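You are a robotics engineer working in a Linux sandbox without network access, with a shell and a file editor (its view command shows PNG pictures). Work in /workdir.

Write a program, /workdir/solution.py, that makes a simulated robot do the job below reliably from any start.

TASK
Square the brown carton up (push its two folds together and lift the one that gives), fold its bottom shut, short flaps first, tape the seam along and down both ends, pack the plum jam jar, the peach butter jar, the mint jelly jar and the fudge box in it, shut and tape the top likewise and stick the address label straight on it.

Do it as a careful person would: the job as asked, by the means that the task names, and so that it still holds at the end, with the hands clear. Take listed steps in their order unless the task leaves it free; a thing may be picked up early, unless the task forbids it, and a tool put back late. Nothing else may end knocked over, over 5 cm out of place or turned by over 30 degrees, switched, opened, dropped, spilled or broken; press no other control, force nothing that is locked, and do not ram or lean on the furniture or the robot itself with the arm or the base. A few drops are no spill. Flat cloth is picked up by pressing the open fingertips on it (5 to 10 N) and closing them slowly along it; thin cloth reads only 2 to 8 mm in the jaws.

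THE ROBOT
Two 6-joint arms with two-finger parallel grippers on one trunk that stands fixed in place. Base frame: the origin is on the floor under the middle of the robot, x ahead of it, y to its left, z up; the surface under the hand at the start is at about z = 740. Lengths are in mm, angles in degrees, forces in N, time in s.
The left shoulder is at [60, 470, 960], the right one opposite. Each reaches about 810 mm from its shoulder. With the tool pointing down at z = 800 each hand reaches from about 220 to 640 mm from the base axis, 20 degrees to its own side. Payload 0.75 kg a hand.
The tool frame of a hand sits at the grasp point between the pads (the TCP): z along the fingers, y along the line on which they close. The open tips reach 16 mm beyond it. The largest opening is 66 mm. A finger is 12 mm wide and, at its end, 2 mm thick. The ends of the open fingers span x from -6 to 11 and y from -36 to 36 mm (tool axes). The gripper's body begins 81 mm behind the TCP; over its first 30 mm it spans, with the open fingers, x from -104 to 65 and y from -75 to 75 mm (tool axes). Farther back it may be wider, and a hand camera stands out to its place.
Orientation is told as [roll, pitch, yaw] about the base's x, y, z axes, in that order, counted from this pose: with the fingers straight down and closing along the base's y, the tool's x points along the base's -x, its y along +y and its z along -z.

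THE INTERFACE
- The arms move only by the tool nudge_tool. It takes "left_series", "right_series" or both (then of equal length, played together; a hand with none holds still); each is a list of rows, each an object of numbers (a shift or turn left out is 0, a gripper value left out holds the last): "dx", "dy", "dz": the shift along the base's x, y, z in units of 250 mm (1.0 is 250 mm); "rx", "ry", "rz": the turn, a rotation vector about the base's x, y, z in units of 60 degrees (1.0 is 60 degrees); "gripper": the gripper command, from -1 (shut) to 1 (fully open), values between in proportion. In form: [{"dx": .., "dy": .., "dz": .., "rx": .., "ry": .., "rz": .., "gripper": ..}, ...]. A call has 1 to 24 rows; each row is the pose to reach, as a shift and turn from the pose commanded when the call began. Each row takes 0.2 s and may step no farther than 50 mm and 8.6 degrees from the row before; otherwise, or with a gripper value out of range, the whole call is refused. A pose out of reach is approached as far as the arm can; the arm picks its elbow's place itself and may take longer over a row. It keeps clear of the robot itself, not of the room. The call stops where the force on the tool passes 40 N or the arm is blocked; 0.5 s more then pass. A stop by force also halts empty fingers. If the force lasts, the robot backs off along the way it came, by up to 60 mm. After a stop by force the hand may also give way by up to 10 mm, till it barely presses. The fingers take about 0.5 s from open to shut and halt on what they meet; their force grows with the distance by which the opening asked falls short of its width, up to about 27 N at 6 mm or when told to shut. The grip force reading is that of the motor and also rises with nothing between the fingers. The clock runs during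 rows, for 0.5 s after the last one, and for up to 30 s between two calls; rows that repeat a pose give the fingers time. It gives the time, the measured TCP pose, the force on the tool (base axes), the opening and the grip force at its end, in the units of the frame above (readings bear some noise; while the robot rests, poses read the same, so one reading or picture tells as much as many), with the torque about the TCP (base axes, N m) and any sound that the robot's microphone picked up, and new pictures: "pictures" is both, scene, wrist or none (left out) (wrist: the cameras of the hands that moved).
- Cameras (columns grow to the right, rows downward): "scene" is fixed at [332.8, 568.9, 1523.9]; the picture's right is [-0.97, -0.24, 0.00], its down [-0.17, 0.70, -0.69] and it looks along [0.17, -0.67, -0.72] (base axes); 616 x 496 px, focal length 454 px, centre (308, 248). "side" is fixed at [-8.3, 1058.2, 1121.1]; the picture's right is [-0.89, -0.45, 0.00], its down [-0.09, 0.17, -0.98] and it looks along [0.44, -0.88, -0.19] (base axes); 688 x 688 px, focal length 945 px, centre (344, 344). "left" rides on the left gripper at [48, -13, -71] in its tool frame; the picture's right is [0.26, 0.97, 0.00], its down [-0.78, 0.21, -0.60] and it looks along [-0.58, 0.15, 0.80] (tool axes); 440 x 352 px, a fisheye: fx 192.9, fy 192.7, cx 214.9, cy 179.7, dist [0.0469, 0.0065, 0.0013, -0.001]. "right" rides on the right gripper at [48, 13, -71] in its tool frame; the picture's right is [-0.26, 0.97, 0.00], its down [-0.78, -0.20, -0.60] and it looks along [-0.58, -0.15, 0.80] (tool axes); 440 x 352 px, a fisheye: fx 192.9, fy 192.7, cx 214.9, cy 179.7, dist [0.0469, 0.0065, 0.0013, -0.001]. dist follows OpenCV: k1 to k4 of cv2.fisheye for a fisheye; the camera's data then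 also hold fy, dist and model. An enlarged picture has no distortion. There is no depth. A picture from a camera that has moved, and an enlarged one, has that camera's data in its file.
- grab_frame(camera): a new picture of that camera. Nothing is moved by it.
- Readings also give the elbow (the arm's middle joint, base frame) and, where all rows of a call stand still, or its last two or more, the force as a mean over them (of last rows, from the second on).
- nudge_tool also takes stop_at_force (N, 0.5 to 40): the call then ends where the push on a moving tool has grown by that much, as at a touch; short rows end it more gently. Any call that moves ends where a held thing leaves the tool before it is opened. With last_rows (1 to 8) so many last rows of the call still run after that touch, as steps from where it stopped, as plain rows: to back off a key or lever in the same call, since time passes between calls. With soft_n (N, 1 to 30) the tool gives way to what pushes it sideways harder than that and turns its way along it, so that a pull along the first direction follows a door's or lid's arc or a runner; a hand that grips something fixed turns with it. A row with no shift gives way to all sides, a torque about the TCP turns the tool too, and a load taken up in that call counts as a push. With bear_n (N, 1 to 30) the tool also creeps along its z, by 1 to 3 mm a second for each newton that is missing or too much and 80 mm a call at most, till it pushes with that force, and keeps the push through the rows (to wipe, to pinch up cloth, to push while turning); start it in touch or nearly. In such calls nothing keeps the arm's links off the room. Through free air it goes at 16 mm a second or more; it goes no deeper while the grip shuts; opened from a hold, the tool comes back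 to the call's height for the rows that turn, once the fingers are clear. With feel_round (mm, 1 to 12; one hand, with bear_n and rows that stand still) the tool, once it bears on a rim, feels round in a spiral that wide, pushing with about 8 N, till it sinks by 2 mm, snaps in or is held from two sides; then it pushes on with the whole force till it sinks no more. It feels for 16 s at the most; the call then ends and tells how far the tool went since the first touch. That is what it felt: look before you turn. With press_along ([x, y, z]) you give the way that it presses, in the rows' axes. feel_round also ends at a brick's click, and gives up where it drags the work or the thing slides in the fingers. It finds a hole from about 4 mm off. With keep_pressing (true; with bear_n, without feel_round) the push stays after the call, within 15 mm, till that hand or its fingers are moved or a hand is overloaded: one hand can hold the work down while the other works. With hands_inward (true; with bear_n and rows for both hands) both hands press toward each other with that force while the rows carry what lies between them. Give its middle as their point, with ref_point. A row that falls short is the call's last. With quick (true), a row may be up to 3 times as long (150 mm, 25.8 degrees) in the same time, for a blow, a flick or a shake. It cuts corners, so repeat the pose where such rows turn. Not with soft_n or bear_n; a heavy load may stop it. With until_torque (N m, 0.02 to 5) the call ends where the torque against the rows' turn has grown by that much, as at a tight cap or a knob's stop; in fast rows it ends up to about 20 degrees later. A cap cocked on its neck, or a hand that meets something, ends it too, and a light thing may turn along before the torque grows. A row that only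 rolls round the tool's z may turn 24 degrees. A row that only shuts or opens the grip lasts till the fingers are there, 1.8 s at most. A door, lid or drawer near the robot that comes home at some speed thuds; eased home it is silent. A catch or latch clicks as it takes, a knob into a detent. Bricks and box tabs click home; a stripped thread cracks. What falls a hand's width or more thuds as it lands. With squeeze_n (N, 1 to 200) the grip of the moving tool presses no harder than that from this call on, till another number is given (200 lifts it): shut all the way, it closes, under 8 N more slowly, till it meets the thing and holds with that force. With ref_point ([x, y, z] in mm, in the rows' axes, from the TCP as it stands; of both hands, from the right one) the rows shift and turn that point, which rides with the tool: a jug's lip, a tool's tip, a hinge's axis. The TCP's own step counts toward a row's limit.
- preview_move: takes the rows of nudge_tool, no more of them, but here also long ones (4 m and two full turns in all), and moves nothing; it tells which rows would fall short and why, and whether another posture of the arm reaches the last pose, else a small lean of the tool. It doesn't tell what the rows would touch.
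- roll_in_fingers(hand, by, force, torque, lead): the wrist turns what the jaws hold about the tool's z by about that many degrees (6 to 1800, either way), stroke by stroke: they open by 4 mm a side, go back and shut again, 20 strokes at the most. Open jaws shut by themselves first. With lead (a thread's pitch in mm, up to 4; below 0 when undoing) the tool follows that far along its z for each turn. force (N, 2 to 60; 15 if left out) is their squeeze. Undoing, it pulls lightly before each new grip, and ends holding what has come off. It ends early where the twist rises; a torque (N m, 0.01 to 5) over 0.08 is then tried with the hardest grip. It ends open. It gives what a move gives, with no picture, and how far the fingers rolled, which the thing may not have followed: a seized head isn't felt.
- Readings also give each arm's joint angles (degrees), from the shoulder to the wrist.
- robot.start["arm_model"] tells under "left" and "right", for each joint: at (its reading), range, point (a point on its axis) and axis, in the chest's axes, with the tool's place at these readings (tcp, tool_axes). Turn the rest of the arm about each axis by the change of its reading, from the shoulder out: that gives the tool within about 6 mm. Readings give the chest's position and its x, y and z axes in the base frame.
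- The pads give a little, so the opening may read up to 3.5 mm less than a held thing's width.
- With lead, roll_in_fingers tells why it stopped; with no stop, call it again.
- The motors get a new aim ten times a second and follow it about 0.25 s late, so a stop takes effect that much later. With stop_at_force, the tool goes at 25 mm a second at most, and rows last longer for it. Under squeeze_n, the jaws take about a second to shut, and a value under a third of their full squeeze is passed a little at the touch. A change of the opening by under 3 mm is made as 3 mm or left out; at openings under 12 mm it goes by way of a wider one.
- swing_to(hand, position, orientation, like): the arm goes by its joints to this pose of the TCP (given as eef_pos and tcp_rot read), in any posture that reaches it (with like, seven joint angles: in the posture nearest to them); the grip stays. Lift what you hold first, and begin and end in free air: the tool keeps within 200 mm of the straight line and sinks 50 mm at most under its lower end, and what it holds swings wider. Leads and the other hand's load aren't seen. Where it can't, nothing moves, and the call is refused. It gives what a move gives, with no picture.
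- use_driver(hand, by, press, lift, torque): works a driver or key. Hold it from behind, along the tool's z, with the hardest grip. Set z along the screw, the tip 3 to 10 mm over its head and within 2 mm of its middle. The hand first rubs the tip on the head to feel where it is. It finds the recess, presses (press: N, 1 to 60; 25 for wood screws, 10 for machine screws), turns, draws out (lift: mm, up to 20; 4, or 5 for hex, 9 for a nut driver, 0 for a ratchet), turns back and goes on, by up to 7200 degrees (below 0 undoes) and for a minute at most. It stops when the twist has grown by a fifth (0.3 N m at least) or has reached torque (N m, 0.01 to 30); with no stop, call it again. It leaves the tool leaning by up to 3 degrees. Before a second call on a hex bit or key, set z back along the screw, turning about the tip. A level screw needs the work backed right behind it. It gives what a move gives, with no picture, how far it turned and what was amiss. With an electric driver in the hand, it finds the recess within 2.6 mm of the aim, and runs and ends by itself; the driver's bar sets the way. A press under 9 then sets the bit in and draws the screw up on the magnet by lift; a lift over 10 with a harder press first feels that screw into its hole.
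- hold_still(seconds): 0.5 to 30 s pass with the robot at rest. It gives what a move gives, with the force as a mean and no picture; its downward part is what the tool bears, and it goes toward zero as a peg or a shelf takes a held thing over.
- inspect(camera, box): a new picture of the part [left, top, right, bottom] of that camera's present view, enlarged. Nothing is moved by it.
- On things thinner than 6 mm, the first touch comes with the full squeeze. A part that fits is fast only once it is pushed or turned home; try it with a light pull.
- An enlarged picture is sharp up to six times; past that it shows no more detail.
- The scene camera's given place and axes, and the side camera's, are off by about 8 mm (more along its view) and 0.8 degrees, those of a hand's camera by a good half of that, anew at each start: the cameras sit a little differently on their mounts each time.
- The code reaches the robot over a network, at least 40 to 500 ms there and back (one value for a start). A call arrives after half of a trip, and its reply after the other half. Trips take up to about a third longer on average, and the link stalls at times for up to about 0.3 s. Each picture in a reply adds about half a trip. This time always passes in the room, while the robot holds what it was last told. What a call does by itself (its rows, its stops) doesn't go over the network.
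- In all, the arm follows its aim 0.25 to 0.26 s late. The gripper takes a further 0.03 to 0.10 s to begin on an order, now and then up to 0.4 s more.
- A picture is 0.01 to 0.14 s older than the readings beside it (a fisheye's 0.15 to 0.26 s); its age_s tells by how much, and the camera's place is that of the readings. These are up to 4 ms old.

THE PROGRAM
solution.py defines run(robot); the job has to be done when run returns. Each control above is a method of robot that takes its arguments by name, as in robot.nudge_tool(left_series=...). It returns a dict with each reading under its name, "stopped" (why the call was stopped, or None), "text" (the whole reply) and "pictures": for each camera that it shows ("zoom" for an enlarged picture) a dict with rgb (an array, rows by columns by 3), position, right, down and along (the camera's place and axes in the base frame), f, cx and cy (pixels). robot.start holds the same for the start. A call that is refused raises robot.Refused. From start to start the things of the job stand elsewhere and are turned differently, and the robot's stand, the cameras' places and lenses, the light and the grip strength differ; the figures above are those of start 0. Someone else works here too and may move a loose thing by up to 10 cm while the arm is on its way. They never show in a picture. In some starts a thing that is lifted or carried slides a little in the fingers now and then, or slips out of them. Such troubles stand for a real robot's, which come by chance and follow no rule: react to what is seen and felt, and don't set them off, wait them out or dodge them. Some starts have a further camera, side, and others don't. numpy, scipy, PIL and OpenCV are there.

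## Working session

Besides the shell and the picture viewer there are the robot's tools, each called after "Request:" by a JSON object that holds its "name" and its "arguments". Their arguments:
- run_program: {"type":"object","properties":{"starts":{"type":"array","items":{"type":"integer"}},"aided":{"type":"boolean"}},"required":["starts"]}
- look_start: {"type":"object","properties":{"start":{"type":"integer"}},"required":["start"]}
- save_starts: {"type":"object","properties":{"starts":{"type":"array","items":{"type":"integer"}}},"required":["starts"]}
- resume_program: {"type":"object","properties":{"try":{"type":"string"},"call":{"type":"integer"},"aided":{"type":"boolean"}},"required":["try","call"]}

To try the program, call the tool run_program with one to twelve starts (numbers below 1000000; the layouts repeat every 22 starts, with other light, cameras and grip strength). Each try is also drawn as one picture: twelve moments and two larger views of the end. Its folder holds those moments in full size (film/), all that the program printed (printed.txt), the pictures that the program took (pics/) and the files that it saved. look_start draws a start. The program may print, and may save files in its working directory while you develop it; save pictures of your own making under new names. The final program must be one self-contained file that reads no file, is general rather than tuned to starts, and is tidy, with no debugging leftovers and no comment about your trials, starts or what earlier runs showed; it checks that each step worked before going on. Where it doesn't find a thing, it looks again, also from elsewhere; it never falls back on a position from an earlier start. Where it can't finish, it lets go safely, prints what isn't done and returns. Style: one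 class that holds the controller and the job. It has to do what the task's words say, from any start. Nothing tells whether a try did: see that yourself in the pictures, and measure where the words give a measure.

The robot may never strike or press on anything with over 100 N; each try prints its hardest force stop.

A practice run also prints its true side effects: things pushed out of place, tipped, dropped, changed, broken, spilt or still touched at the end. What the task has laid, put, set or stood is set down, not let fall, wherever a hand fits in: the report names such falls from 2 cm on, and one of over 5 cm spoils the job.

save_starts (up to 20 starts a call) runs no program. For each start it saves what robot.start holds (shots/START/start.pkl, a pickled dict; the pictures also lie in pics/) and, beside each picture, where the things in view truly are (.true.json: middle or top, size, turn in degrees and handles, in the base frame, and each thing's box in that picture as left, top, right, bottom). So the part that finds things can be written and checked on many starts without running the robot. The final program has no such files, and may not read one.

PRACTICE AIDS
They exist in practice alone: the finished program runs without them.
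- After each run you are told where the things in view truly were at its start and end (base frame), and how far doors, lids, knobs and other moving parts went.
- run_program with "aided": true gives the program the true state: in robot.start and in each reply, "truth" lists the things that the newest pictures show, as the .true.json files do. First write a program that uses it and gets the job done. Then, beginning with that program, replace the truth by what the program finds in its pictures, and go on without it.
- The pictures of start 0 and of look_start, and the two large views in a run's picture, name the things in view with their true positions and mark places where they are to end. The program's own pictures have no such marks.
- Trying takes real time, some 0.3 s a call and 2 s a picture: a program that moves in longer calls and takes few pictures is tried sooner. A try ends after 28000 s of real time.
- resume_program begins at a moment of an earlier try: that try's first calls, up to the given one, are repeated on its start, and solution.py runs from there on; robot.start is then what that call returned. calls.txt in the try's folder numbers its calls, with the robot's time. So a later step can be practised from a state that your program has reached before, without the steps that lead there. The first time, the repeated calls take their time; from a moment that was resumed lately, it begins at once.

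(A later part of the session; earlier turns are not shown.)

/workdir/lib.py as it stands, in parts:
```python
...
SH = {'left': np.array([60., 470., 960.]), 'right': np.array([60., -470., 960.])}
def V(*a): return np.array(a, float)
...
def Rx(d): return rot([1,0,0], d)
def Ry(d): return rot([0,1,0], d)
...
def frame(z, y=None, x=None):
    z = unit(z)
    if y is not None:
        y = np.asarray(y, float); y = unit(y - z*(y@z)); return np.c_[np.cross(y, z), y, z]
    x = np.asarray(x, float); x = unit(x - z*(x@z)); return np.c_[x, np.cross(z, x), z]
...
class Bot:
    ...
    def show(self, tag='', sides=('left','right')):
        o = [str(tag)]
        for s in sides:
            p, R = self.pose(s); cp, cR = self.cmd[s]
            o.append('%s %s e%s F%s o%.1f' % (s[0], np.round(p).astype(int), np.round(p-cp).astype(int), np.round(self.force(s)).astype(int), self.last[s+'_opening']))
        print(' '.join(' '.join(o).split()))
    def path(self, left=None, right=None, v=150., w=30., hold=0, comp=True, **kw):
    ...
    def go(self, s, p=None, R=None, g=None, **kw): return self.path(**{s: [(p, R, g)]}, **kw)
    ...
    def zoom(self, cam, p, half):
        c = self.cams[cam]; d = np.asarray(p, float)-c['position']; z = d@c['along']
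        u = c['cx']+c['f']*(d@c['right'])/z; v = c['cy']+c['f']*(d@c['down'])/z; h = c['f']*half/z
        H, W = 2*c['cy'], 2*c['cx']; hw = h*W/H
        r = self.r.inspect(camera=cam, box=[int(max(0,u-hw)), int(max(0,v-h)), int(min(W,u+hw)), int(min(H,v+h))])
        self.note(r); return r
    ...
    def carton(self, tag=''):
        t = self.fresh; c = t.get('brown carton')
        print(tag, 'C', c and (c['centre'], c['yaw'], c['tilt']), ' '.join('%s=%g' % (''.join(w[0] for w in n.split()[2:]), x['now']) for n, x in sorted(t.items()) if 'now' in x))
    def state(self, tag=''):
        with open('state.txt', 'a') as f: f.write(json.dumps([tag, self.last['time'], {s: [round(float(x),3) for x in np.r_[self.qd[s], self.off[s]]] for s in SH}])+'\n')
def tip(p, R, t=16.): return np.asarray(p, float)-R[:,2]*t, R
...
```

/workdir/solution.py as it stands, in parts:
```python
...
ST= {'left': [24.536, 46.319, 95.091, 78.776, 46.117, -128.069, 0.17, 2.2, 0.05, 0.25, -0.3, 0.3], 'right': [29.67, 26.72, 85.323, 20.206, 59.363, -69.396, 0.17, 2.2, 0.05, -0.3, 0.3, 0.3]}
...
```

View /workdir/view/a.jpg

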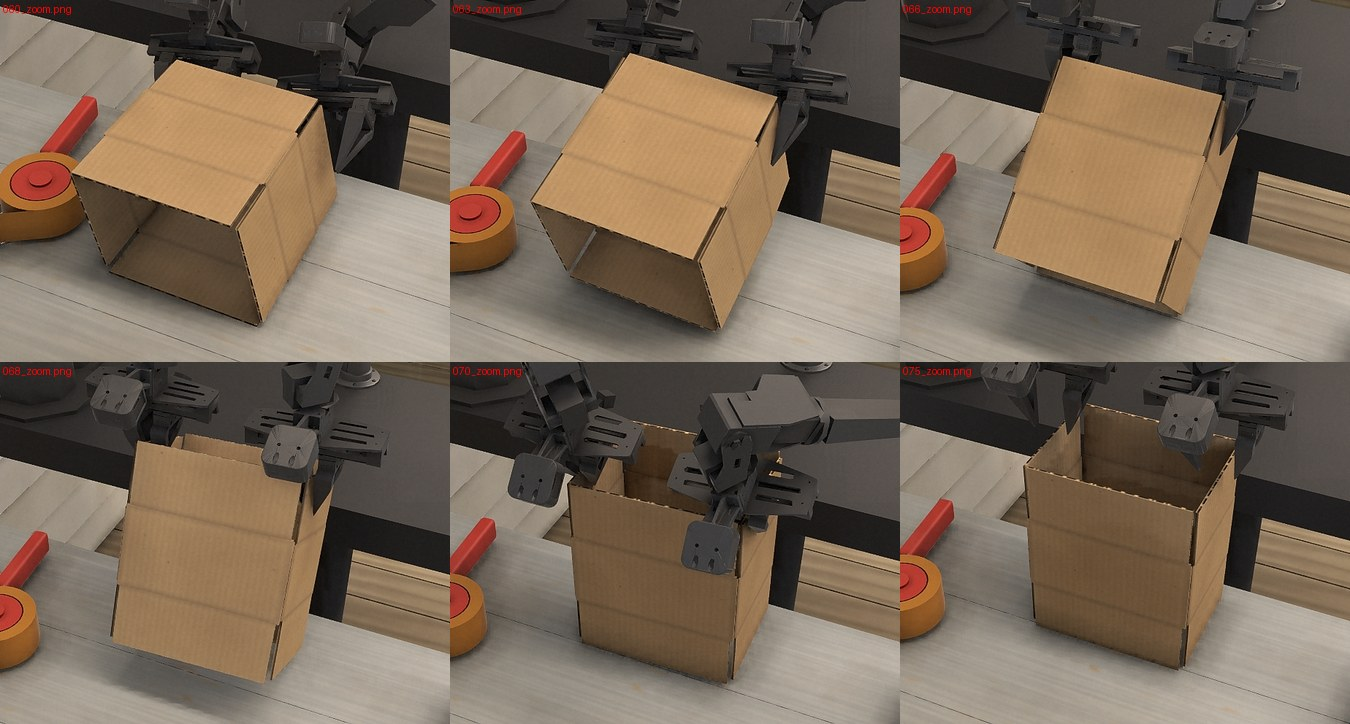

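```bash
cd /workdir
cat > exp/e8.py <<'E'
def run(robot):
    b=Bot(robot,ST)
    C=V(398.5,9.5,910)
    def hs(a,r,t,out=0):
        o={}
        for s,k in (('left',1),('right',-1)):
            c,n=math.cos(math.radians(a)),math.sin(math.radians(a))
            o[s]=tip(C+V(0,k*(101.5-r*n+(4+out)*c),r*c+(4+out)*n),Rx(-k*t)@frame(V(0,0,-1),x=V(0,-k,0)))
        return o
    def way(L,**k): return b.path(**{s:[(*hs(*x)[s],16) for x in L] for s in SH},**k)
    def look(t): b.show(t); b.zoom('scene',C,170); b.carton()
    way([(0,100,30,20),(0,50,30,20)],w=40)
    way([(a,45,30-a/9) for a in (0,15,30,45,60,75,90)],v=60); look('90')
    way([(60,45,25),(20,45,28,10)],v=60); look('rel')
    way([(a,45,30-a/9) for a in (45,60,75,90,105,120)],v=60); look('120')
    way([(90,45,20),(60,45,25),(40,45,28,10)],v=60); look('rel')
    way([(a,45,30-a/9) for a in (60,75,90,105,120,135,145)],v=60); look('145')
    way([(120,45,17),(90,45,20),(60,45,25),(40,45,28,10)],v=60); look('rel')
    b.state('short')
    b.r.hold_still(seconds=10); look('wait')
E
./mk exp/e8.py 2 15 stood
```

```text
resume /workdir/runs/015_start2 60
```

Request:
{"name": "resume_program", "arguments": {"try": "015_start2", "call": 60, "aided": true}}

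```text
start 2: the program ran to its end; ended at 95 s after 15 calls; force stops 0; side effects: none; picture: runs/016_start2/film.png
truly, at the start (base frame, mm): brown carton middle [465.0, 82.0, 742.0], turned -90.0 degrees; plum jam jar middle [665.0, 209.0, 773.0], turned -21.0 degrees; brown carton inside top [423.0, 82.0, 816.0], turned -90.0 degrees; peach butter jar middle [664.0, 446.0, 773.0], turned -117.0 degrees; mint jelly jar middle [583.0, -393.0, 773.0], turned -55.0 degrees; fudge box middle [712.0, -365.0, 760.0], turned 94.0 degrees; address label middle [415.0, 380.0, 815.0], turned -90.0 degrees; brown carton left bottom flap middle [384.0, 110.0, 748.0], turned to 0.0 degrees (shut 90.0, open 0.0); label feeder middle [441.0, 380.0, 777.0], turned -90.0 degrees; brown carton left wall middle [465.0, 110.0, 748.0], turned to 2.0 degrees (shut 90.0, open 0.0); brown carton front bottom flap middle [380.0, 82.0, 742.0], turned to 0.0 degrees (shut 90.0, open 0.0); brown carton left top flap middle [546.0, 110.0, 748.0], turned to 0.0 degrees (shut 90.0, open 0.0); brown carton front top flap middle [550.0, 82.0, 742.0], turned to 0.0 degrees (shut 90.0, open 0.0); brown carton back bottom flap middle [380.0, -62.0, 751.0], turned to 0.0 degrees (shut 90.0, open 0.0); brown carton back wall middle [465.0, -62.0, 751.0], turned to 178.0 degrees (shut 90.0, open 0.0); brown carton right bottom flap middle [384.0, -90.0, 744.0], turned to -0.0 degrees (shut 90.0, open 0.0)
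truly, at the end (base frame, mm): brown carton middle [323.0, 15.0, 861.0], turned -90.0 degrees; plum jam jar middle [665.0, 209.0, 773.0], turned -21.0 degrees; brown carton inside top [397.0, 15.0, 904.0], turned -90.0 degrees; peach butter jar middle [664.0, 446.0, 773.0], turned -117.0 degrees; mint jelly jar middle [583.0, -393.0, 773.0], turned -55.0 degrees; fudge box middle [712.0, -365.0, 760.0], turned 94.0 degrees; address label middle [415.0, 380.0, 815.0], turned -90.0 degrees; brown carton left bottom flap middle [397.0, 84.0, 926.0], turned to 56.7 degrees (shut 90.0, open 0.0); brown carton right bottom flap middle [397.0, -58.0, 927.0], turned to 55.5 degrees (shut 90.0, open 0.0); brown carton left wall middle [398.0, 115.0, 861.0], turned to 88.6 degrees (shut 90.0, open 0.0); brown carton right wall middle [396.0, -89.0, 861.0], turned to 88.6 degrees (shut 90.0, open 0.0); brown carton back bottom flap middle [471.0, 11.0, 947.0], turned to -0.0 degrees (shut 90.0, open 0.0); brown carton front bottom flap middle [322.0, 15.0, 947.0], turned to -0.7 degrees (shut 90.0, open 0.0); brown carton back wall middle [471.0, 11.0, 861.0], turned to 91.4 degrees (shut 90.0, open 0.0); brown carton left top flap middle [398.0, 115.0, 780.0], turned to 0.0 degrees (shut 90.0, open 0.0); brown carton right top flap middle [396.0, -89.0, 780.0], turned to -0.0 degrees (shut 90.0, open 0.0)
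truly, parts that move: brown carton left bottom flap turns from 90 (shut) to 0 (open) degrees: 0 at the start, 0 to 107.1 on the way, 56.7 at the end; brown carton left wall turns from 90 (shut) to 0 (open) degrees: 2 at the start, 2 to 89.7 on the way, 88.6 at the end; brown carton front bottom flap turns from 90 (shut) to 0 (open) degrees: 0 at the start, -0.8 to 0.4 on the way, -0.7 at the end; brown carton left top flap turns from 90 (shut) to 0 (open) degrees: 0 at the start, 0 to 0 on the way, 0 at the end; brown carton front top flap turns from 90 (shut) to 0 (open) degrees: 0 at the start, 0 to 0 on the way, 0 at the end; brown carton back bottom flap turns from 90 (shut) to 0 (open) degrees: 0 at the start, 0 to 1.2 on the way, -0 at the end; brown carton back wall turns from 90 (shut) to 0 (open) degrees: 178 at the start, 90.3 to 178 on the way, 91.4 at the end; brown carton right bottom flap turns from 90 (shut) to 0 (open) degrees: -0 at the start, -2.3 to 104.3 on the way, 55.5 at the end
90 l [402 74 934] e[4 3 5] F[-4 6 3] o16.4 r [404 -56 933] e[ 5 -3 4] F[-2 -7 3] o15.4
 C ([325.0, 14.0, 861.0], -90.0, 90) bbf=0.5 bw=91.2 fbf=0.4 lbf=80.7 ltf=0 lw=88.8 rbf=78.5 rtf=-0 rw=88.8
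rel l [399 116 971] e[ 1 0 -1] F[ 5 -4 0] o16.4 r [399 -97 970] e[ 1 0 -2] F[4 3 0] o15.4
 C ([322.0, 15.0, 861.0], -90.0, 90) bbf=0.5 bw=91.5 fbf=0.4 lbf=39.4 ltf=0 lw=88.5 rbf=38.1 rtf=-0 rw=88.5
120 l [401 72 919] e[ 3 -3 13] F[ 0 1 12] o16.1 r [402 -54 918] e[ 3 2 11] F[ 1 -1 13] o15.4
 C ([324.0, 15.0, 861.0], -90.0, 90) bbf=0.7 bw=91.2 fbf=0.1 lbf=101.7 ltf=0 lw=88.8 rbf=100.1 rtf=-0 rw=88.8
rel l [400 100 966] e[ 1 -1 -1] F[ 4 -4 1] o16.4 r [399 -81 966] e[ 1 0 -1] F[3 4 0] o15.4
 C ([322.0, 15.0, 861.0], -90.0, 90) bbf=0.2 bw=91.2 fbf=0 lbf=51.4 ltf=0 lw=88.8 rbf=50.7 rtf=-0 rw=88.8
145 l [403 75 916] e[ 5 -11 25] F[ 1 -7 24] o16.8 r [402 -58 915] e[ 3 9 24] F[ 4 6 25] o15.4
 C ([325.0, 15.0, 861.0], -90.0, 90) bbf=0.4 bw=91.3 fbf=-0.8 lbf=107.1 ltf=0 lw=88.7 rbf=104.3 rtf=-0 rw=88.7
rel l [398 100 967] e[ 0 -1 0] F[ 5 -4 0] o16.4 r [398 -81 967] e[ 0 0 -1] F[4 4 2] o15.4
 C ([323.0, 15.0, 861.0], -90.0, 90) bbf=-0 bw=91.4 fbf=-0.7 lbf=56.7 ltf=0 lw=88.6 rbf=55.5 rtf=-0 rw=88.6
wait l [398 100 967] e[ 0 -1 0] F[ 5 -4 0] o16.4 r [398 -81 967] e[ 0 0 -1] F[4 4 2] o15.4
 C ([323.0, 15.0, 861.0], -90.0, 90) bbf=-0 bw=91.4 fbf=-0.7 lbf=56.7 ltf=0 lw=88.6 rbf=55.5 rtf=-0 rw=88.6
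```

```bash
cd /workdir && ./pv 16 3 400 1 6
```

```text
(no output)
```

View /workdir/view/a.jpg

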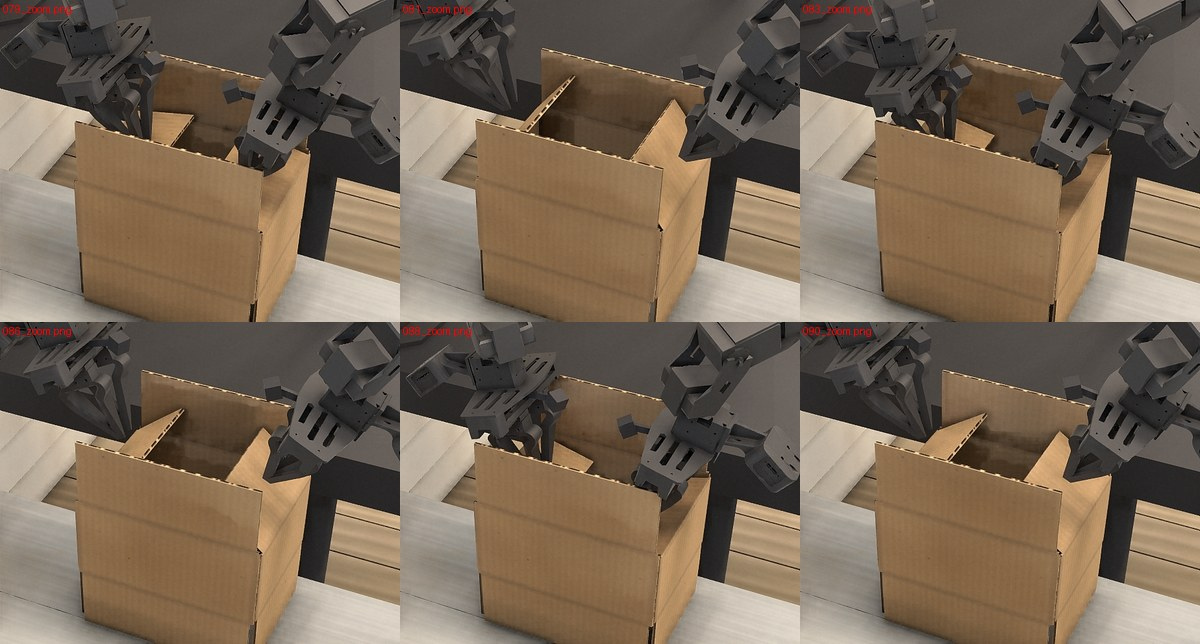

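```bash
cd /workdir
cat > exp/e9.py <<'E'
def run(robot):
    b=Bot(robot,ST)
    C=V(397,13,911)
    def look(t): b.show(t); b.zoom('scene',C,170); b.carton()
    def RS(k,t): return Rx(-k*t)@frame(V(0,0,-1),x=V(0,-k,0))
    # push the carton to the right
    b.path(left=[tip((397,140,990),RS(1,45))+(50,),tip((397,135,850),RS(1,60)),tip((397,65,830),RS(1,60)),tip((397,150,850),RS(1,60)),tip((397,150,1020),RS(1,40))+(0,)],
           right=[tip((397,-100,1020),RS(-1,35))+(0,)]*5,v=80); look('pushed')
    t=b.truth; C[:2]=(V(*t['brown carton left wall']['centre'])+t['brown carton right wall']['centre'])[:2]/2; print(C)
    def hs(a,r,out=0,dy=10):
        o={}
        for s,k in (('left',1),('right',-1)):
            c,n=math.cos(math.radians(a)),math.sin(math.radians(a))
            o[s]=tip(C+V(k*(74.5-r*n+(5+out)*c),k*dy,r*c+(3+out)*n),RS(k,45))
        return o
    def way(L,**k): return b.path(**{s:[(*hs(*x)[s],0) for x in L] for s in SH},**k)
    way([(0,110,25),(0,50,25)])
    way([(a,48) for a in (0,15,30)],v=50); look('30')
    way([(a,48) for a in (45,60)],v=50); look('60')
    way([(a,48) for a in (75,90,97)],v=50); look('90')
    way([(60,48),(30,48,10),(20,100,10,60)],v=60); look('rel')
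    b.state('long')
E
./mk exp/e9.py 2 16 short
```

```text
resume /workdir/runs/016_start2 72
```

Request:
{"name": "resume_program", "arguments": {"try": "016_start2", "call": 72, "aided": true}}

```text
start 2: the program ran to its end; ended at 104 s after 12 calls; force stops 0; side effects: none; picture: runs/017_start2/film.png
truly, at the start (base frame, mm): brown carton middle [465.0, 82.0, 742.0], turned -90.0 degrees; plum jam jar middle [665.0, 209.0, 773.0], turned -21.0 degrees; brown carton inside top [423.0, 82.0, 816.0], turned -90.0 degrees; peach butter jar middle [664.0, 446.0, 773.0], turned -117.0 degrees; mint jelly jar middle [583.0, -393.0, 773.0], turned -55.0 degrees; fudge box middle [712.0, -365.0, 760.0], turned 94.0 degrees; address label middle [415.0, 380.0, 815.0], turned -90.0 degrees; brown carton left bottom flap middle [384.0, 110.0, 748.0], turned to 0.0 degrees (shut 90.0, open 0.0); label feeder middle [441.0, 380.0, 777.0], turned -90.0 degrees; brown carton left wall middle [465.0, 110.0, 748.0], turned to 2.0 degrees (shut 90.0, open 0.0); brown carton front bottom flap middle [380.0, 82.0, 742.0], turned to 0.0 degrees (shut 90.0, open 0.0); brown carton left top flap middle [546.0, 110.0, 748.0], turned to 0.0 degrees (shut 90.0, open 0.0); brown carton front top flap middle [550.0, 82.0, 742.0], turned to 0.0 degrees (shut 90.0, open 0.0); brown carton back bottom flap middle [380.0, -62.0, 751.0], turned to 0.0 degrees (shut 90.0, open 0.0); brown carton back wall middle [465.0, -62.0, 751.0], turned to 178.0 degrees (shut 90.0, open 0.0); brown carton right bottom flap middle [384.0, -90.0, 744.0], turned to -0.0 degrees (shut 90.0, open 0.0)
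truly, at the end (base frame, mm): brown carton middle [312.0, -80.0, 861.0], turned -45.0 degrees; plum jam jar middle [665.0, 209.0, 773.0], turned -21.0 degrees; brown carton inside top [365.0, -28.0, 904.0], turned -45.0 degrees; peach butter jar middle [664.0, 446.0, 773.0], turned -117.0 degrees; mint jelly jar middle [583.0, -393.0, 773.0], turned -55.0 degrees; fudge box middle [712.0, -365.0, 760.0], turned 94.0 degrees; address label middle [415.0, 380.0, 815.0], turned -90.0 degrees; brown carton back bottom flap middle [422.0, 20.0, 947.0], turned to 1.1 degrees (shut 90.0, open 0.0); brown carton front bottom flap middle [313.0, -80.0, 947.0], turned to 1.1 degrees (shut 90.0, open 0.0); brown carton right bottom flap middle [418.0, -80.0, 927.0], turned to 54.9 degrees (shut 90.0, open 0.0); brown carton back wall middle [422.0, 20.0, 862.0], turned to 92.4 degrees (shut 90.0, open 0.0); brown carton left bottom flap middle [316.0, 20.0, 926.0], turned to 56.2 degrees (shut 90.0, open 0.0); brown carton right wall middle [439.0, -102.0, 861.0], turned to 87.6 degrees (shut 90.0, open 0.0); brown carton left wall middle [296.0, 43.0, 861.0], turned to 87.6 degrees (shut 90.0, open 0.0); brown carton back top flap middle [422.0, 20.0, 776.0], turned to 1.3 degrees (shut 90.0, open 0.0); brown carton front top flap middle [313.0, -80.0, 776.0], turned to 0.8 degrees (shut 90.0, open 0.0)
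truly, parts that move: brown carton left bottom flap turns from 90 (shut) to 0 (open) degrees: 0 at the start, 0 to 107.1 on the way, 56.2 at the end; brown carton left wall turns from 90 (shut) to 0 (open) degrees: 2 at the start, 2 to 89.9 on the way, 87.6 at the end; brown carton front bottom flap turns from 90 (shut) to 0 (open) degrees: 0 at the start, -0.8 to 5 on the way, 1.1 at the end; brown carton left top flap turns from 90 (shut) to 0 (open) degrees: 0 at the start, 0 to 0 on the way, 0 at the end; brown carton front top flap turns from 90 (shut) to 0 (open) degrees: 0 at the start, -4.4 to 1.2 on the way, 0.8 at the end; brown carton back bottom flap turns from 90 (shut) to 0 (open) degrees: 0 at the start, 0 to 5 on the way, 1.1 at the end; brown carton back wall turns from 90 (shut) to 0 (open) degrees: 178 at the start, 90.1 to 178 on the way, 92.4 at the end; brown carton right bottom flap turns from 90 (shut) to 0 (open) degrees: -0 at the start, -1.4 to 104.3 on the way, 54.9 at the end
pushed l [ 398 161 1033] e[1 1 1] F[ 1 -1 -3] o0.0 r [ 396 -111 1033] e[-1 -2 0] F[2 2 0] o0.0
 C ([320.0, -37.0, 861.0], -89.0, 90) bbf=-0 bw=92.9 fbf=-0.7 lbf=56.7 ltf=0 lw=87.1 rbf=55.5 rtf=-0 rw=87.1
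[395.  -39.5 911. ]
30 l [481 4 963] e[31 23 -3] F[23 4 2] o0.0 r [328 -57 971] e[-12 4 6] F[-18 -13 7] o0.0
 C ([330.0, -48.0, 861.0], -73.0, 90) bbf=4.9 btf=0.5 bw=90.1 fbf=5 ftf=-0.5 lbf=56.8 lw=89.9 rbf=55.6 rw=89.9
60 l [488 22 963] e[58 41 14] F[30 4 7] o0.0 r [343 -50 971] e[-16 10 22] F[-25 -17 16] o0.0
 C ([342.0, -43.0, 861.0], -68.0, 90) bbf=5 btf=3.4 bw=90.1 fbf=5 ftf=-4.4 lbf=56.9 lw=89.9 rbf=55.6 rw=89.9
  ! ['stops so far: 1', 'stopped in row 5 (left hand): the arm was blocked (hand on something outside); the commanded pose is now the measured one']
90 l [496 31 960] e[0 0 0] F[-3 3 -2] o0.0 r [348 -48 956] e[0 0 0] F[-2 -1 -1] o0.0
 C ([351.0, -40.0, 861.0], -66.0, 90) bbf=4.7 btf=1.2 bw=90.2 fbf=4.8 ftf=-0.7 lbf=56.7 lw=89.8 rbf=55.7 rw=89.8
  ! ['stops so far: 1']
rel l [ 451 31 1029] e[ 2 -1 8] F[ 7 -5 0] o0.0 r [ 342 -109 1039] e[ 1 2 18] F[ 0 0 -3] o0.0
 C ([304.0, -78.0, 862.0], -45.0, 89) bbf=1.1 btf=1.2 bw=92.5 fbf=1.1 ftf=0.9 lbf=56.2 lw=87.5 rbf=54.9 rw=87.5
```

```bash
cd /workdir && ./pv 17 3 400 1 6
```

```text
(no output)
```

View /workdir/view/a.jpg

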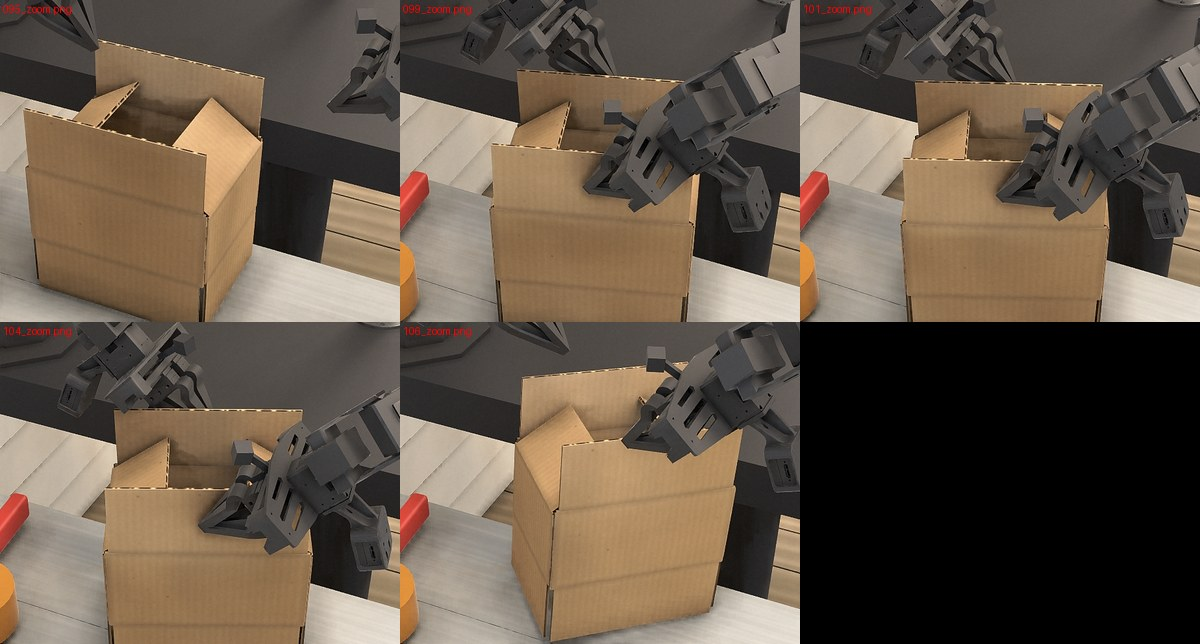

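```bash
cd /workdir
cat > exp/e9.py <<'E'
def RS(k,t): return Rx(-k*t)@frame(V(0,0,-1),x=V(0,-k,0))
def RF(p): return frame(V(math.cos(math.radians(p)),0,-math.sin(math.radians(p))),y=V(0,-1,0))
def run(robot):
    b=Bot(robot,ST)
    C=V(397,13,911)
    def look(t): b.show(t); b.zoom('scene',C,170); b.carton()
    b.path(left=[tip((397,140,1000),RS(1,45))+(50,),tip((397,135,850),RS(1,60)),tip((397,65,830),RS(1,60)),tip((397,150,850),RS(1,60)),tip((397,150,1000),RS(1,45))+(40,)],
           right=[tip((420,-130,1030),RS(-1,35))+(66,)]*5,v=80); look('pushed')
    t=b.truth; C[:2]=(V(*t['brown carton left wall']['centre'])+t['brown carton right wall']['centre'])[:2]/2; print(C)
    def arc(a,k,r=46,out=0):
        c,n=math.cos(math.radians(a)),math.sin(math.radians(a)); return V(0,k*(101.5-r*n+(2+out)*c),r*c+(2+out)*n-1)
    def A(p,x,ph): 
        R=Ry(-ph)@RS(-1,45); return tip(C+p+V(x,0,0)+35*V(math.cos(math.radians(ph)),0,math.sin(math.radians(ph))),R)
    def B(p): return tip(C+p,RS(1,45))
    L=[(0,46,30),(0,46,0),(25,46,0),(50,46,0),(75,46,0),(100,46,0)]
    b.path(left=[B(arc(a,1,r,o)) for a,r,o in L]+[B(arc(100,1)-V(0,0,5))],right=[A(arc(a,-1,r,o),40,30) for a,r,o in L]+[A(arc(100,-1),40,30)],v=60); look('short')
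    b.state('short')
    p=arc(100,-1)
    for x,ph in ((15,30),(-15,30),(-28,20),(-35,8)):
        b.go('right',*A(p+V(0,0,0 if ph==30 else 3),x,ph),v=40); look(x)
    b.state('first')
    b.path(left=[B(arc(60,1)),B(arc(0,1,60,30))],right=[A(p+V(0,0,70),-10,10),A(p+V(0,-60,100),-10,10)],v=60); look('free')
    b.state('free')
E
./mk exp/e9.py 2 15 stood
```

```text
resume /workdir/runs/015_start2 60
```

Request:
{"name": "resume_program", "arguments": {"try": "015_start2", "call": 60, "aided": true}}

```text
start 2: the program ran to its end; ended at 91 s after 15 calls; force stops 0; side effects: none; picture: runs/018_start2/film.png
truly, at the start (base frame, mm): brown carton middle [465.0, 82.0, 742.0], turned -90.0 degrees; plum jam jar middle [665.0, 209.0, 773.0], turned -21.0 degrees; brown carton inside top [423.0, 82.0, 816.0], turned -90.0 degrees; peach butter jar middle [664.0, 446.0, 773.0], turned -117.0 degrees; mint jelly jar middle [583.0, -393.0, 773.0], turned -55.0 degrees; fudge box middle [712.0, -365.0, 760.0], turned 94.0 degrees; address label middle [415.0, 380.0, 815.0], turned -90.0 degrees; brown carton left bottom flap middle [384.0, 110.0, 748.0], turned to 0.0 degrees (shut 90.0, open 0.0); label feeder middle [441.0, 380.0, 777.0], turned -90.0 degrees; brown carton left wall middle [465.0, 110.0, 748.0], turned to 2.0 degrees (shut 90.0, open 0.0); brown carton front bottom flap middle [380.0, 82.0, 742.0], turned to 0.0 degrees (shut 90.0, open 0.0); brown carton left top flap middle [546.0, 110.0, 748.0], turned to 0.0 degrees (shut 90.0, open 0.0); brown carton front top flap middle [550.0, 82.0, 742.0], turned to 0.0 degrees (shut 90.0, open 0.0); brown carton back bottom flap middle [380.0, -62.0, 751.0], turned to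 0.0 degrees (shut 90.0, open 0.0); brown carton back wall middle [465.0, -62.0, 751.0], turned to 178.0 degrees (shut 90.0, open 0.0); brown carton right bottom flap middle [384.0, -90.0, 744.0], turned to -0.0 degrees (shut 90.0, open 0.0)
truly, at the end (base frame, mm): brown carton middle [293.0, -8.0, 861.0], turned -102.0 degrees; plum jam jar middle [665.0, 209.0, 773.0], turned -21.0 degrees; brown carton inside top [365.0, -23.0, 904.0], turned -102.0 degrees; peach butter jar middle [664.0, 446.0, 773.0], turned -117.0 degrees; mint jelly jar middle [583.0, -393.0, 773.0], turned -55.0 degrees; fudge box middle [712.0, -365.0, 760.0], turned 94.0 degrees; address label middle [415.0, 380.0, 815.0], turned -90.0 degrees; brown carton left bottom flap middle [378.0, 42.0, 924.0], turned to 60.7 degrees (shut 90.0, open 0.0); brown carton left wall middle [386.0, 73.0, 861.0], turned to 87.3 degrees (shut 90.0, open 0.0); brown carton right bottom flap middle [350.0, -98.0, 928.0], turned to 52.1 degrees (shut 90.0, open 0.0); brown carton back bottom flap middle [436.0, -45.0, 947.0], turned to 0.9 degrees (shut 90.0, open 0.0); brown carton front bottom flap middle [293.0, -8.0, 947.0], turned to 0.3 degrees (shut 90.0, open 0.0); brown carton right wall middle [343.0, -126.0, 861.0], turned to 87.3 degrees (shut 90.0, open 0.0); brown carton back wall middle [436.0, -45.0, 861.0], turned to 92.7 degrees (shut 90.0, open 0.0); brown carton left top flap middle [386.0, 73.0, 780.0], turned to 0.0 degrees (shut 90.0, open 0.0); brown carton front top flap middle [293.0, -8.0, 776.0], turned to 1.4 degrees (shut 90.0, open 0.0)
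truly, parts that move: brown carton left bottom flap turns from 90 (shut) to 0 (open) degrees: 0 at the start, 0 to 105.5 on the way, 60.7 at the end; brown carton left wall turns from 90 (shut) to 0 (open) degrees: 2 at the start, 2 to 92.5 on the way, 87.3 at the end; brown carton front bottom flap turns from 90 (shut) to 0 (open) degrees: 0 at the start, 0 to 0.4 on the way, 0.3 at the end; brown carton left top flap turns from 90 (shut) to 0 (open) degrees: 0 at the start, 0 to 0 on the way, 0 at the end; brown carton front top flap turns from 90 (shut) to 0 (open) degrees: 0 at the start, 0 to 2.2 on the way, 1.4 at the end; brown carton back bottom flap turns from 90 (shut) to 0 (open) degrees: 0 at the start, 0 to 3 on the way, 0.9 at the end; brown carton back wall turns from 90 (shut) to 0 (open) degrees: 178 at the start, 87.5 to 178 on the way, 92.7 at the end; brown carton right bottom flap turns from 90 (shut) to 0 (open) degrees: -0 at the start, -1.4 to 93.4 on the way, 52.1 at the end
pushed l [ 397 161 1011] e[0 0 0] F[ 1 -1 -3] o40.2 r [ 420 -140 1044] e[ 0 -1 1] F[3 2 1] o66.1
 C ([323.0, -38.0, 861.0], -89.0, 90) bbf=0.5 bw=92.7 fbf=0.4 lbf=1.4 ltf=0 lw=87.3 rbf=-1.4 rtf=-0 rw=87.3
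[397. -41. 911.]
short l [398 24 915] e[ 1 -2 5] F[ 1 -1 5] o40.2 r [ 466 -109 938] e[ 4 -1 7] F[2 0 5] o65.8
 C ([322.0, -38.0, 861.0], -88.0, 90) bbf=1.2 bw=92.7 fbf=0.3 ftf=2.2 lbf=101.2 ltf=0 lw=87.3 rbf=93.4 rw=87.3
15 l [397 24 914] e[ 0 -2 4] F[ 0 -1 4] o40.2 r [ 440 -108 938] e[3 0 7] F[6 2 1] o65.8
 C ([307.0, -34.0, 861.0], -95.0, 90) bbf=2.9 btf=-2.1 bw=87.5 fbf=0.3 lbf=102.8 ltf=0 lw=92.5 rbf=93.1 rw=92.5
-15 l [397 24 913] e[ 0 -2 3] F[ 0 -1 4] o40.2 r [ 411 -109 938] e[ 4 -1 7] F[5 1 1] o65.8
 C ([288.0, -21.0, 861.0], -102.0, 90) bbf=3 btf=-2.1 bw=87.5 fbf=0.3 lbf=104.8 ltf=0 lw=92.5 rbf=92.6 rw=92.5
-28 l [397 24 912] e[ 0 -2 2] F[-1 0 3] o40.2 r [ 402 -108 935] e[4 0 6] F[-2 -1 4] o65.8
 C ([287.0, -20.0, 861.0], -103.0, 90) bbf=2.3 btf=-2.3 bw=87.5 fbf=0.3 lbf=105.2 ltf=0 lw=92.5 rbf=91.3 rw=92.5
-35 l [397 24 912] e[ 0 -2 2] F[-1 0 4] o40.2 r [ 399 -108 929] e[4 0 6] F[-2 -1 4] o66.1
 C ([288.0, -20.0, 861.0], -103.0, 90) bbf=1.5 btf=-1.6 bw=87.5 fbf=0.3 lbf=105.5 ltf=0 lw=92.5 rbf=92.4 rw=92.5
free l [397 104 981] e[ 0 0 -1] F[ 4 -4 -1] o40.2 r [ 419 -168 1023] e[-1 0 2] F[4 2 0] o66.1
 C ([293.0, -8.0, 861.0], -102.0, 90) bbf=0.9 bw=92.7 fbf=0.3 ftf=1.4 lbf=60.7 ltf=0 lw=87.3 rbf=52.1 rw=87.3
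```

```bash
cd /workdir && ./pv 18 3 400 2 7
```

```text
(no output)
```

View /workdir/view/a.jpg

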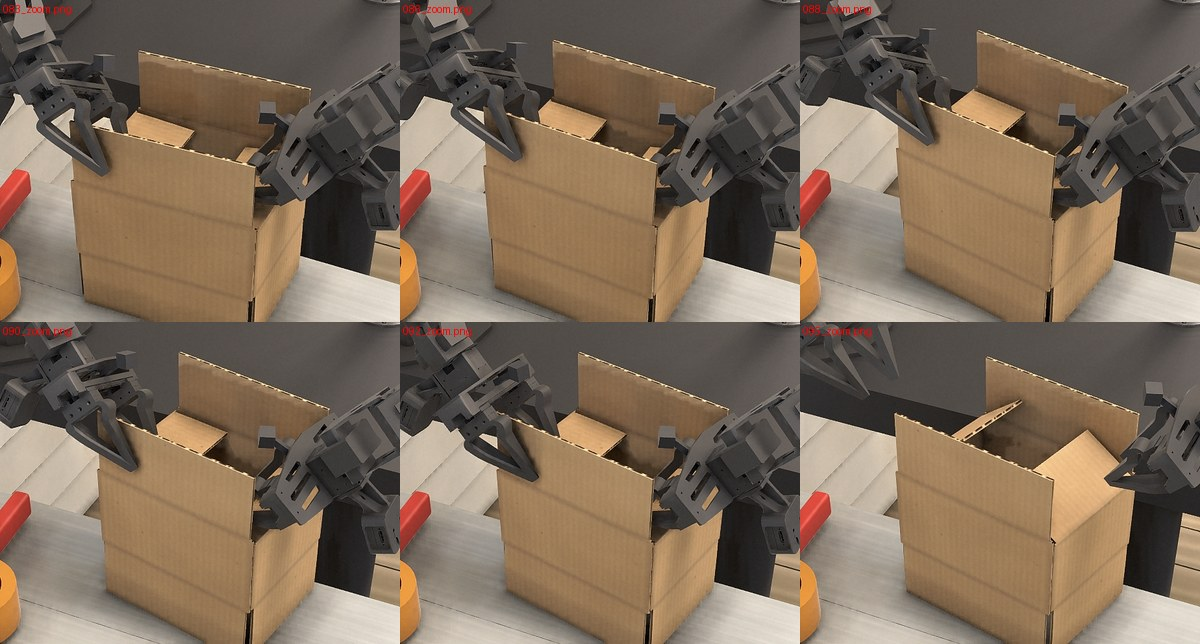

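```bash
cd /workdir && cat > exp/e9.py <<'E'
def RS(k,t): return Rx(-k*t)@frame(V(0,0,-1),x=V(0,-k,0))
def RF(p): return frame(V(math.cos(math.radians(p)),0,-math.sin(math.radians(p))),y=V(0,-1,0))
def cs(a): return math.cos(math.radians(a)),math.sin(math.radians(a))
def run(robot):
    b=Bot(robot,ST)
    C=V(397,13,911)
    def look(t): b.show(t); b.zoom('scene',C,170); b.carton()
    b.path(left=[tip((397,140,1000),RS(1,45))+(50,),tip((397,135,850),RS(1,60)),tip((397,65,830),RS(1,60)),tip((397,150,850),RS(1,60)),tip((397,150,1000),RS(1,45))+(16,)],
           right=[tip((420,-130,1030),RS(-1,35))+(66,)]*5,v=80); look('pushed')
    t=b.truth; C[:2]=(V(*t['brown carton left wall']['centre'])+t['brown carton right wall']['centre'])[:2]/2; print(C)
    def arc(a,k,r=46,out=0):
        c,n=cs(a); return V(0,k*(101.5-r*n+(2+out)*c),r*c+(2+out)*n-1)
    def A(p,ph,o,inner=True):
        c,n=cs(ph); return tip(C+p+(1 if inner else -1)*(o/2+1)*V(c,0,n),Ry(-ph)@RS(-1,33))+(o,)
    def B(p): return tip(C+p+V(-30,0,0),RS(1,45))
    L=[(0,46,30),(0,46,0),(25,46,0),(50,46,0),(75,46,0),(100,46,0)]; X=V(18,0,0)
    p=arc(100,-1)+X-V(0,0,3)
    b.path(left=[B(arc(a,1,r,o)) for a,r,o in L]+[B(arc(100,1)-V(0,0,7))],right=[A(arc(a,-1,r,o)+X,0,66) for a,r,o in L]+[A(p,0,66)],v=60); look('short')
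    b.state('short')
    b.go('right',*A(p,30,66)); look('tilt')
    b.path(right=[A(p,30,o) for o in (60,55,50,45,40)],hold=1); look('close')
    y=p[1]
    b.path(right=[A(V(45,y,20),30,45,False),A(V(36,y,12),20,55,False),A(V(33,y,0),10,60,False)],v=30); look('down')
    b.state('first')
    b.path(left=[B(arc(60,1)),B(arc(0,1,60,30))],right=[A(V(45,y,60),10,60,False),A(V(45,y-50,100),10,60,False)],v=60); look('free')
    b.state('free')
E
./mk exp/e9.py 2 15 stood
```

```text
resume /workdir/runs/015_start2 60
```

Request:
{"name": "resume_program", "arguments": {"try": "015_start2", "call": 60, "aided": true}}

```text
start 2: the program ran to its end; ended at 92 s after 13 calls; force stops 0; side effects: none; picture: runs/019_start2/film.png
truly, at the start (base frame, mm): brown carton middle [465.0, 82.0, 742.0], turned -90.0 degrees; plum jam jar middle [665.0, 209.0, 773.0], turned -21.0 degrees; brown carton inside top [423.0, 82.0, 816.0], turned -90.0 degrees; peach butter jar middle [664.0, 446.0, 773.0], turned -117.0 degrees; mint jelly jar middle [583.0, -393.0, 773.0], turned -55.0 degrees; fudge box middle [712.0, -365.0, 760.0], turned 94.0 degrees; address label middle [415.0, 380.0, 815.0], turned -90.0 degrees; brown carton left bottom flap middle [384.0, 110.0, 748.0], turned to 0.0 degrees (shut 90.0, open 0.0); label feeder middle [441.0, 380.0, 777.0], turned -90.0 degrees; brown carton left wall middle [465.0, 110.0, 748.0], turned to 2.0 degrees (shut 90.0, open 0.0); brown carton front bottom flap middle [380.0, 82.0, 742.0], turned to 0.0 degrees (shut 90.0, open 0.0); brown carton left top flap middle [546.0, 110.0, 748.0], turned to 0.0 degrees (shut 90.0, open 0.0); brown carton front top flap middle [550.0, 82.0, 742.0],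 turned to 0.0 degrees (shut 90.0, open 0.0); brown carton back bottom flap middle [380.0, -62.0, 751.0], turned to 0.0 degrees (shut 90.0, open 0.0); brown carton back wall middle [465.0, -62.0, 751.0], turned to 178.0 degrees (shut 90.0, open 0.0); brown carton right bottom flap middle [384.0, -90.0, 744.0], turned to -0.0 degrees (shut 90.0, open 0.0)
truly, at the end (base frame, mm): brown carton middle [298.0, -40.0, 861.0], turned -87.0 degrees; plum jam jar middle [665.0, 209.0, 773.0], turned -21.0 degrees; brown carton inside top [372.0, -36.0, 904.0], turned -87.0 degrees; peach butter jar middle [664.0, 446.0, 773.0], turned -117.0 degrees; mint jelly jar middle [583.0, -393.0, 773.0], turned -55.0 degrees; fudge box middle [712.0, -365.0, 760.0], turned 94.0 degrees; address label middle [415.0, 380.0, 815.0], turned -90.0 degrees; brown carton left bottom flap middle [369.0, 33.0, 923.0], turned to 61.5 degrees (shut 90.0, open 0.0); brown carton right bottom flap middle [376.0, -109.0, 928.0], turned to 52.6 degrees (shut 90.0, open 0.0); brown carton left wall middle [367.0, 65.0, 861.0], turned to 89.7 degrees (shut 90.0, open 0.0); brown carton back bottom flap middle [447.0, -33.0, 947.0], turned to -1.5 degrees (shut 90.0, open 0.0); brown carton right wall middle [378.0, -138.0, 861.0], turned to 89.7 degrees (shut 90.0, open 0.0); brown carton front bottom flap middle [297.0, -40.0, 947.0], turned to -0.9 degrees (shut 90.0, open 0.0); brown carton back wall middle [446.0, -33.0, 861.0], turned to 90.3 degrees (shut 90.0, open 0.0); brown carton left top flap middle [367.0, 65.0, 780.0], turned to 0.0 degrees (shut 90.0, open 0.0); brown carton right top flap middle [377.0, -138.0, 780.0], turned to -0.0 degrees (shut 90.0, open 0.0)
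truly, parts that move: brown carton left bottom flap turns from 90 (shut) to 0 (open) degrees: 0 at the start, 0 to 106.2 on the way, 61.5 at the end; brown carton left wall turns from 90 (shut) to 0 (open) degrees: 2 at the start, 2 to 92.3 on the way, 89.7 at the end; brown carton front bottom flap turns from 90 (shut) to 0 (open) degrees: 0 at the start, -9.2 to 0.4 on the way, -0.9 at the end; brown carton left top flap turns from 90 (shut) to 0 (open) degrees: 0 at the start, 0 to 0 on the way, 0 at the end; brown carton front top flap turns from 90 (shut) to 0 (open) degrees: 0 at the start, 0 to 3.1 on the way, 3.1 at the end; brown carton back bottom flap turns from 90 (shut) to 0 (open) degrees: 0 at the start, -6.7 to 0.5 on the way, -1.5 at the end; brown carton back wall turns from 90 (shut) to 0 (open) degrees: 178 at the start, 87.7 to 178 on the way, 90.3 at the end; brown carton right bottom flap turns from 90 (shut) to 0 (open) degrees: -0 at the start, -1.4 to 98.3 on the way, 52.6 at the end
pushed l [ 397 161 1012] e[0 0 0] F[ 0 -1 -3] o16.4 r [ 420 -141 1044] e[ 0 -1 1] F[3 2 1] o66.1
 C ([322.0, -38.0, 861.0], -89.0, 90) bbf=0.5 bw=92.7 fbf=0.4 lbf=1.4 ltf=0 lw=87.3 rbf=-1.4 rtf=-0 rw=87.3
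[397. -40. 911.]
short l [368 24 914] e[ 1 -3 6] F[1 0 6] o16.4 r [ 453 -106 922] e[ 4 -1 7] F[ 2 -2 8] o65.1
 C ([329.0, -57.0, 861.0], -73.0, 90) bbf=-6.7 bw=90.9 fbf=0.4 lbf=104.4 ltf=0 lw=89.1 rbf=98.3 rtf=-0 rw=89.1
tilt l [367 24 912] e[ 0 -3 4] F[ 0 -1 5] o16.4 r [ 440 -104 938] e[3 0 9] F[6 2 3] o66.1
 C ([316.0, -53.0, 861.0], -78.0, 90) bbf=-1.4 bw=92.2 fbf=-9.2 ftf=2.3 lbf=105.8 ltf=0 lw=87.8 rbf=89.4 rw=87.8
close l [367 24 912] e[ 0 -3 4] F[ 0 -1 5] o16.4 r [ 430 -104 933] e[ 3 0 10] F[6 2 5] o39.9
 C ([309.0, -52.0, 861.0], -82.0, 90) bbf=-1.5 bw=89.7 fbf=-8 ftf=3.1 lbf=106.2 ltf=0 lw=90.3 rbf=87.2 rw=90.3
down l [366 25 911] e[ 0 -2 3] F[ 0 -1 4] o16.4 r [ 400 -102 925] e[3 2 7] F[-3 -2 4] o59.8
 C ([294.0, -42.0, 861.0], -89.0, 90) bbf=-3.2 bw=87.7 fbf=-0.9 lbf=105.8 ltf=0 lw=92.3 rbf=96.5 rtf=-0 rw=92.3
free l [368 105 981] e[ 1 1 -1] F[ 3 -3 -1] o16.4 r [ 409 -154 1021] e[-1 0 2] F[4 3 0] o60.5
 C ([298.0, -40.0, 861.0], -87.0, 90) bbf=-1.5 bw=90.3 fbf=-0.9 lbf=61.5 ltf=0 lw=89.7 rbf=52.6 rtf=-0 rw=89.7
```

```bash
cd /workdir && ./pv 19 3 400 2 7
```

```text
(no output)
```

View /workdir/view/a.jpg

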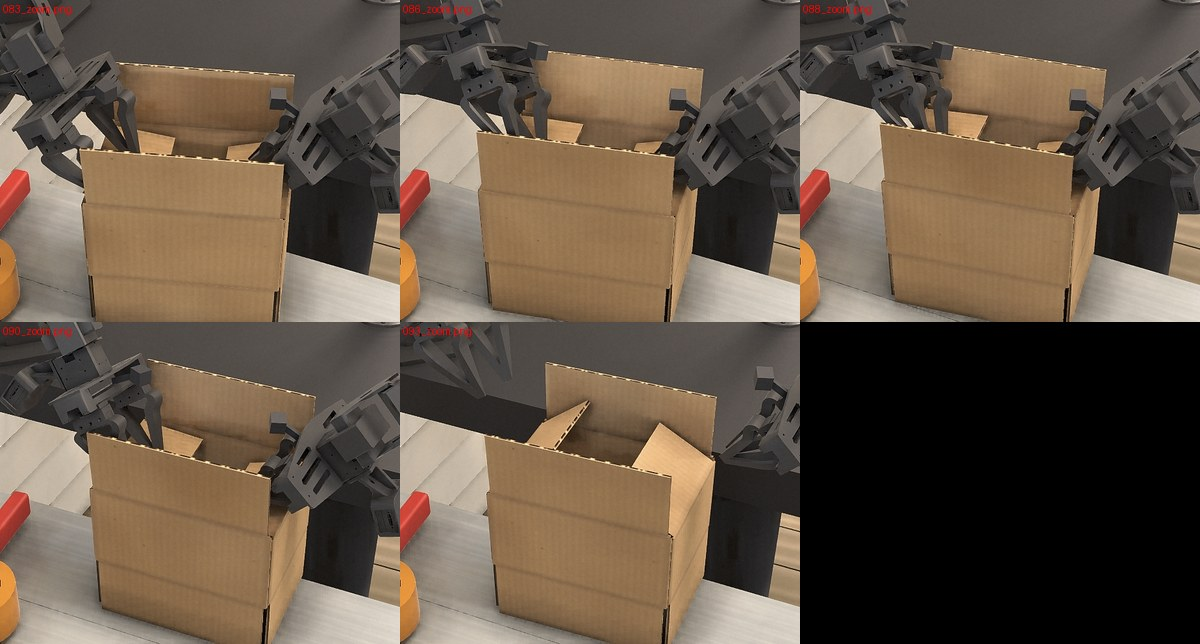

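```bash
cd /workdir
python3 - <<'E'
s=open('/workdir/exp/e9.py').read()
i=s.index("    L=[(0,46,30)"); j=s.index("    b.state('short')")
s=s[:i]+'''    L=[(0,46,30),(0,46,0),(25,46,0),(50,46,0),(75,46,0),(100,46,0)]; X=V(18,0,0)
    def B2(p): return tip(C+p+V(-30,0,0),RS(-1,45))+(16,)
    b.path(left=[B(arc(a,1,r,o)) for a,r,o in L]+[B(arc(100,1)-V(0,0,14))],right=[B2(arc(a,-1,r,o)) for a,r,o in L]+[B2(arc(100,-1))],v=60); look('short')
    p=arc(100,-1)+X-V(0,0,5)
    b.path(right=[B2(arc(70,-1)),B2(arc(30,-1)),B2(V(0,-125,50)),A(V(18,-125,50),0,66),A(arc(30,-1)+X,0,66),A(arc(70,-1)+X,0,66),A(p,0,66)],v=70); look('straddle')
'''+s[j:]
s=s.replace("[tip((420,-130,1030),RS(-1,35))+(66,)]","[tip((380,-170,1030),RS(-1,35))+(16,)]")
open('/workdir/exp/e9.py','w').write(s)
E
./mk exp/e9.py 2 15 stood
```

```text
resume /workdir/runs/015_start2 60
```

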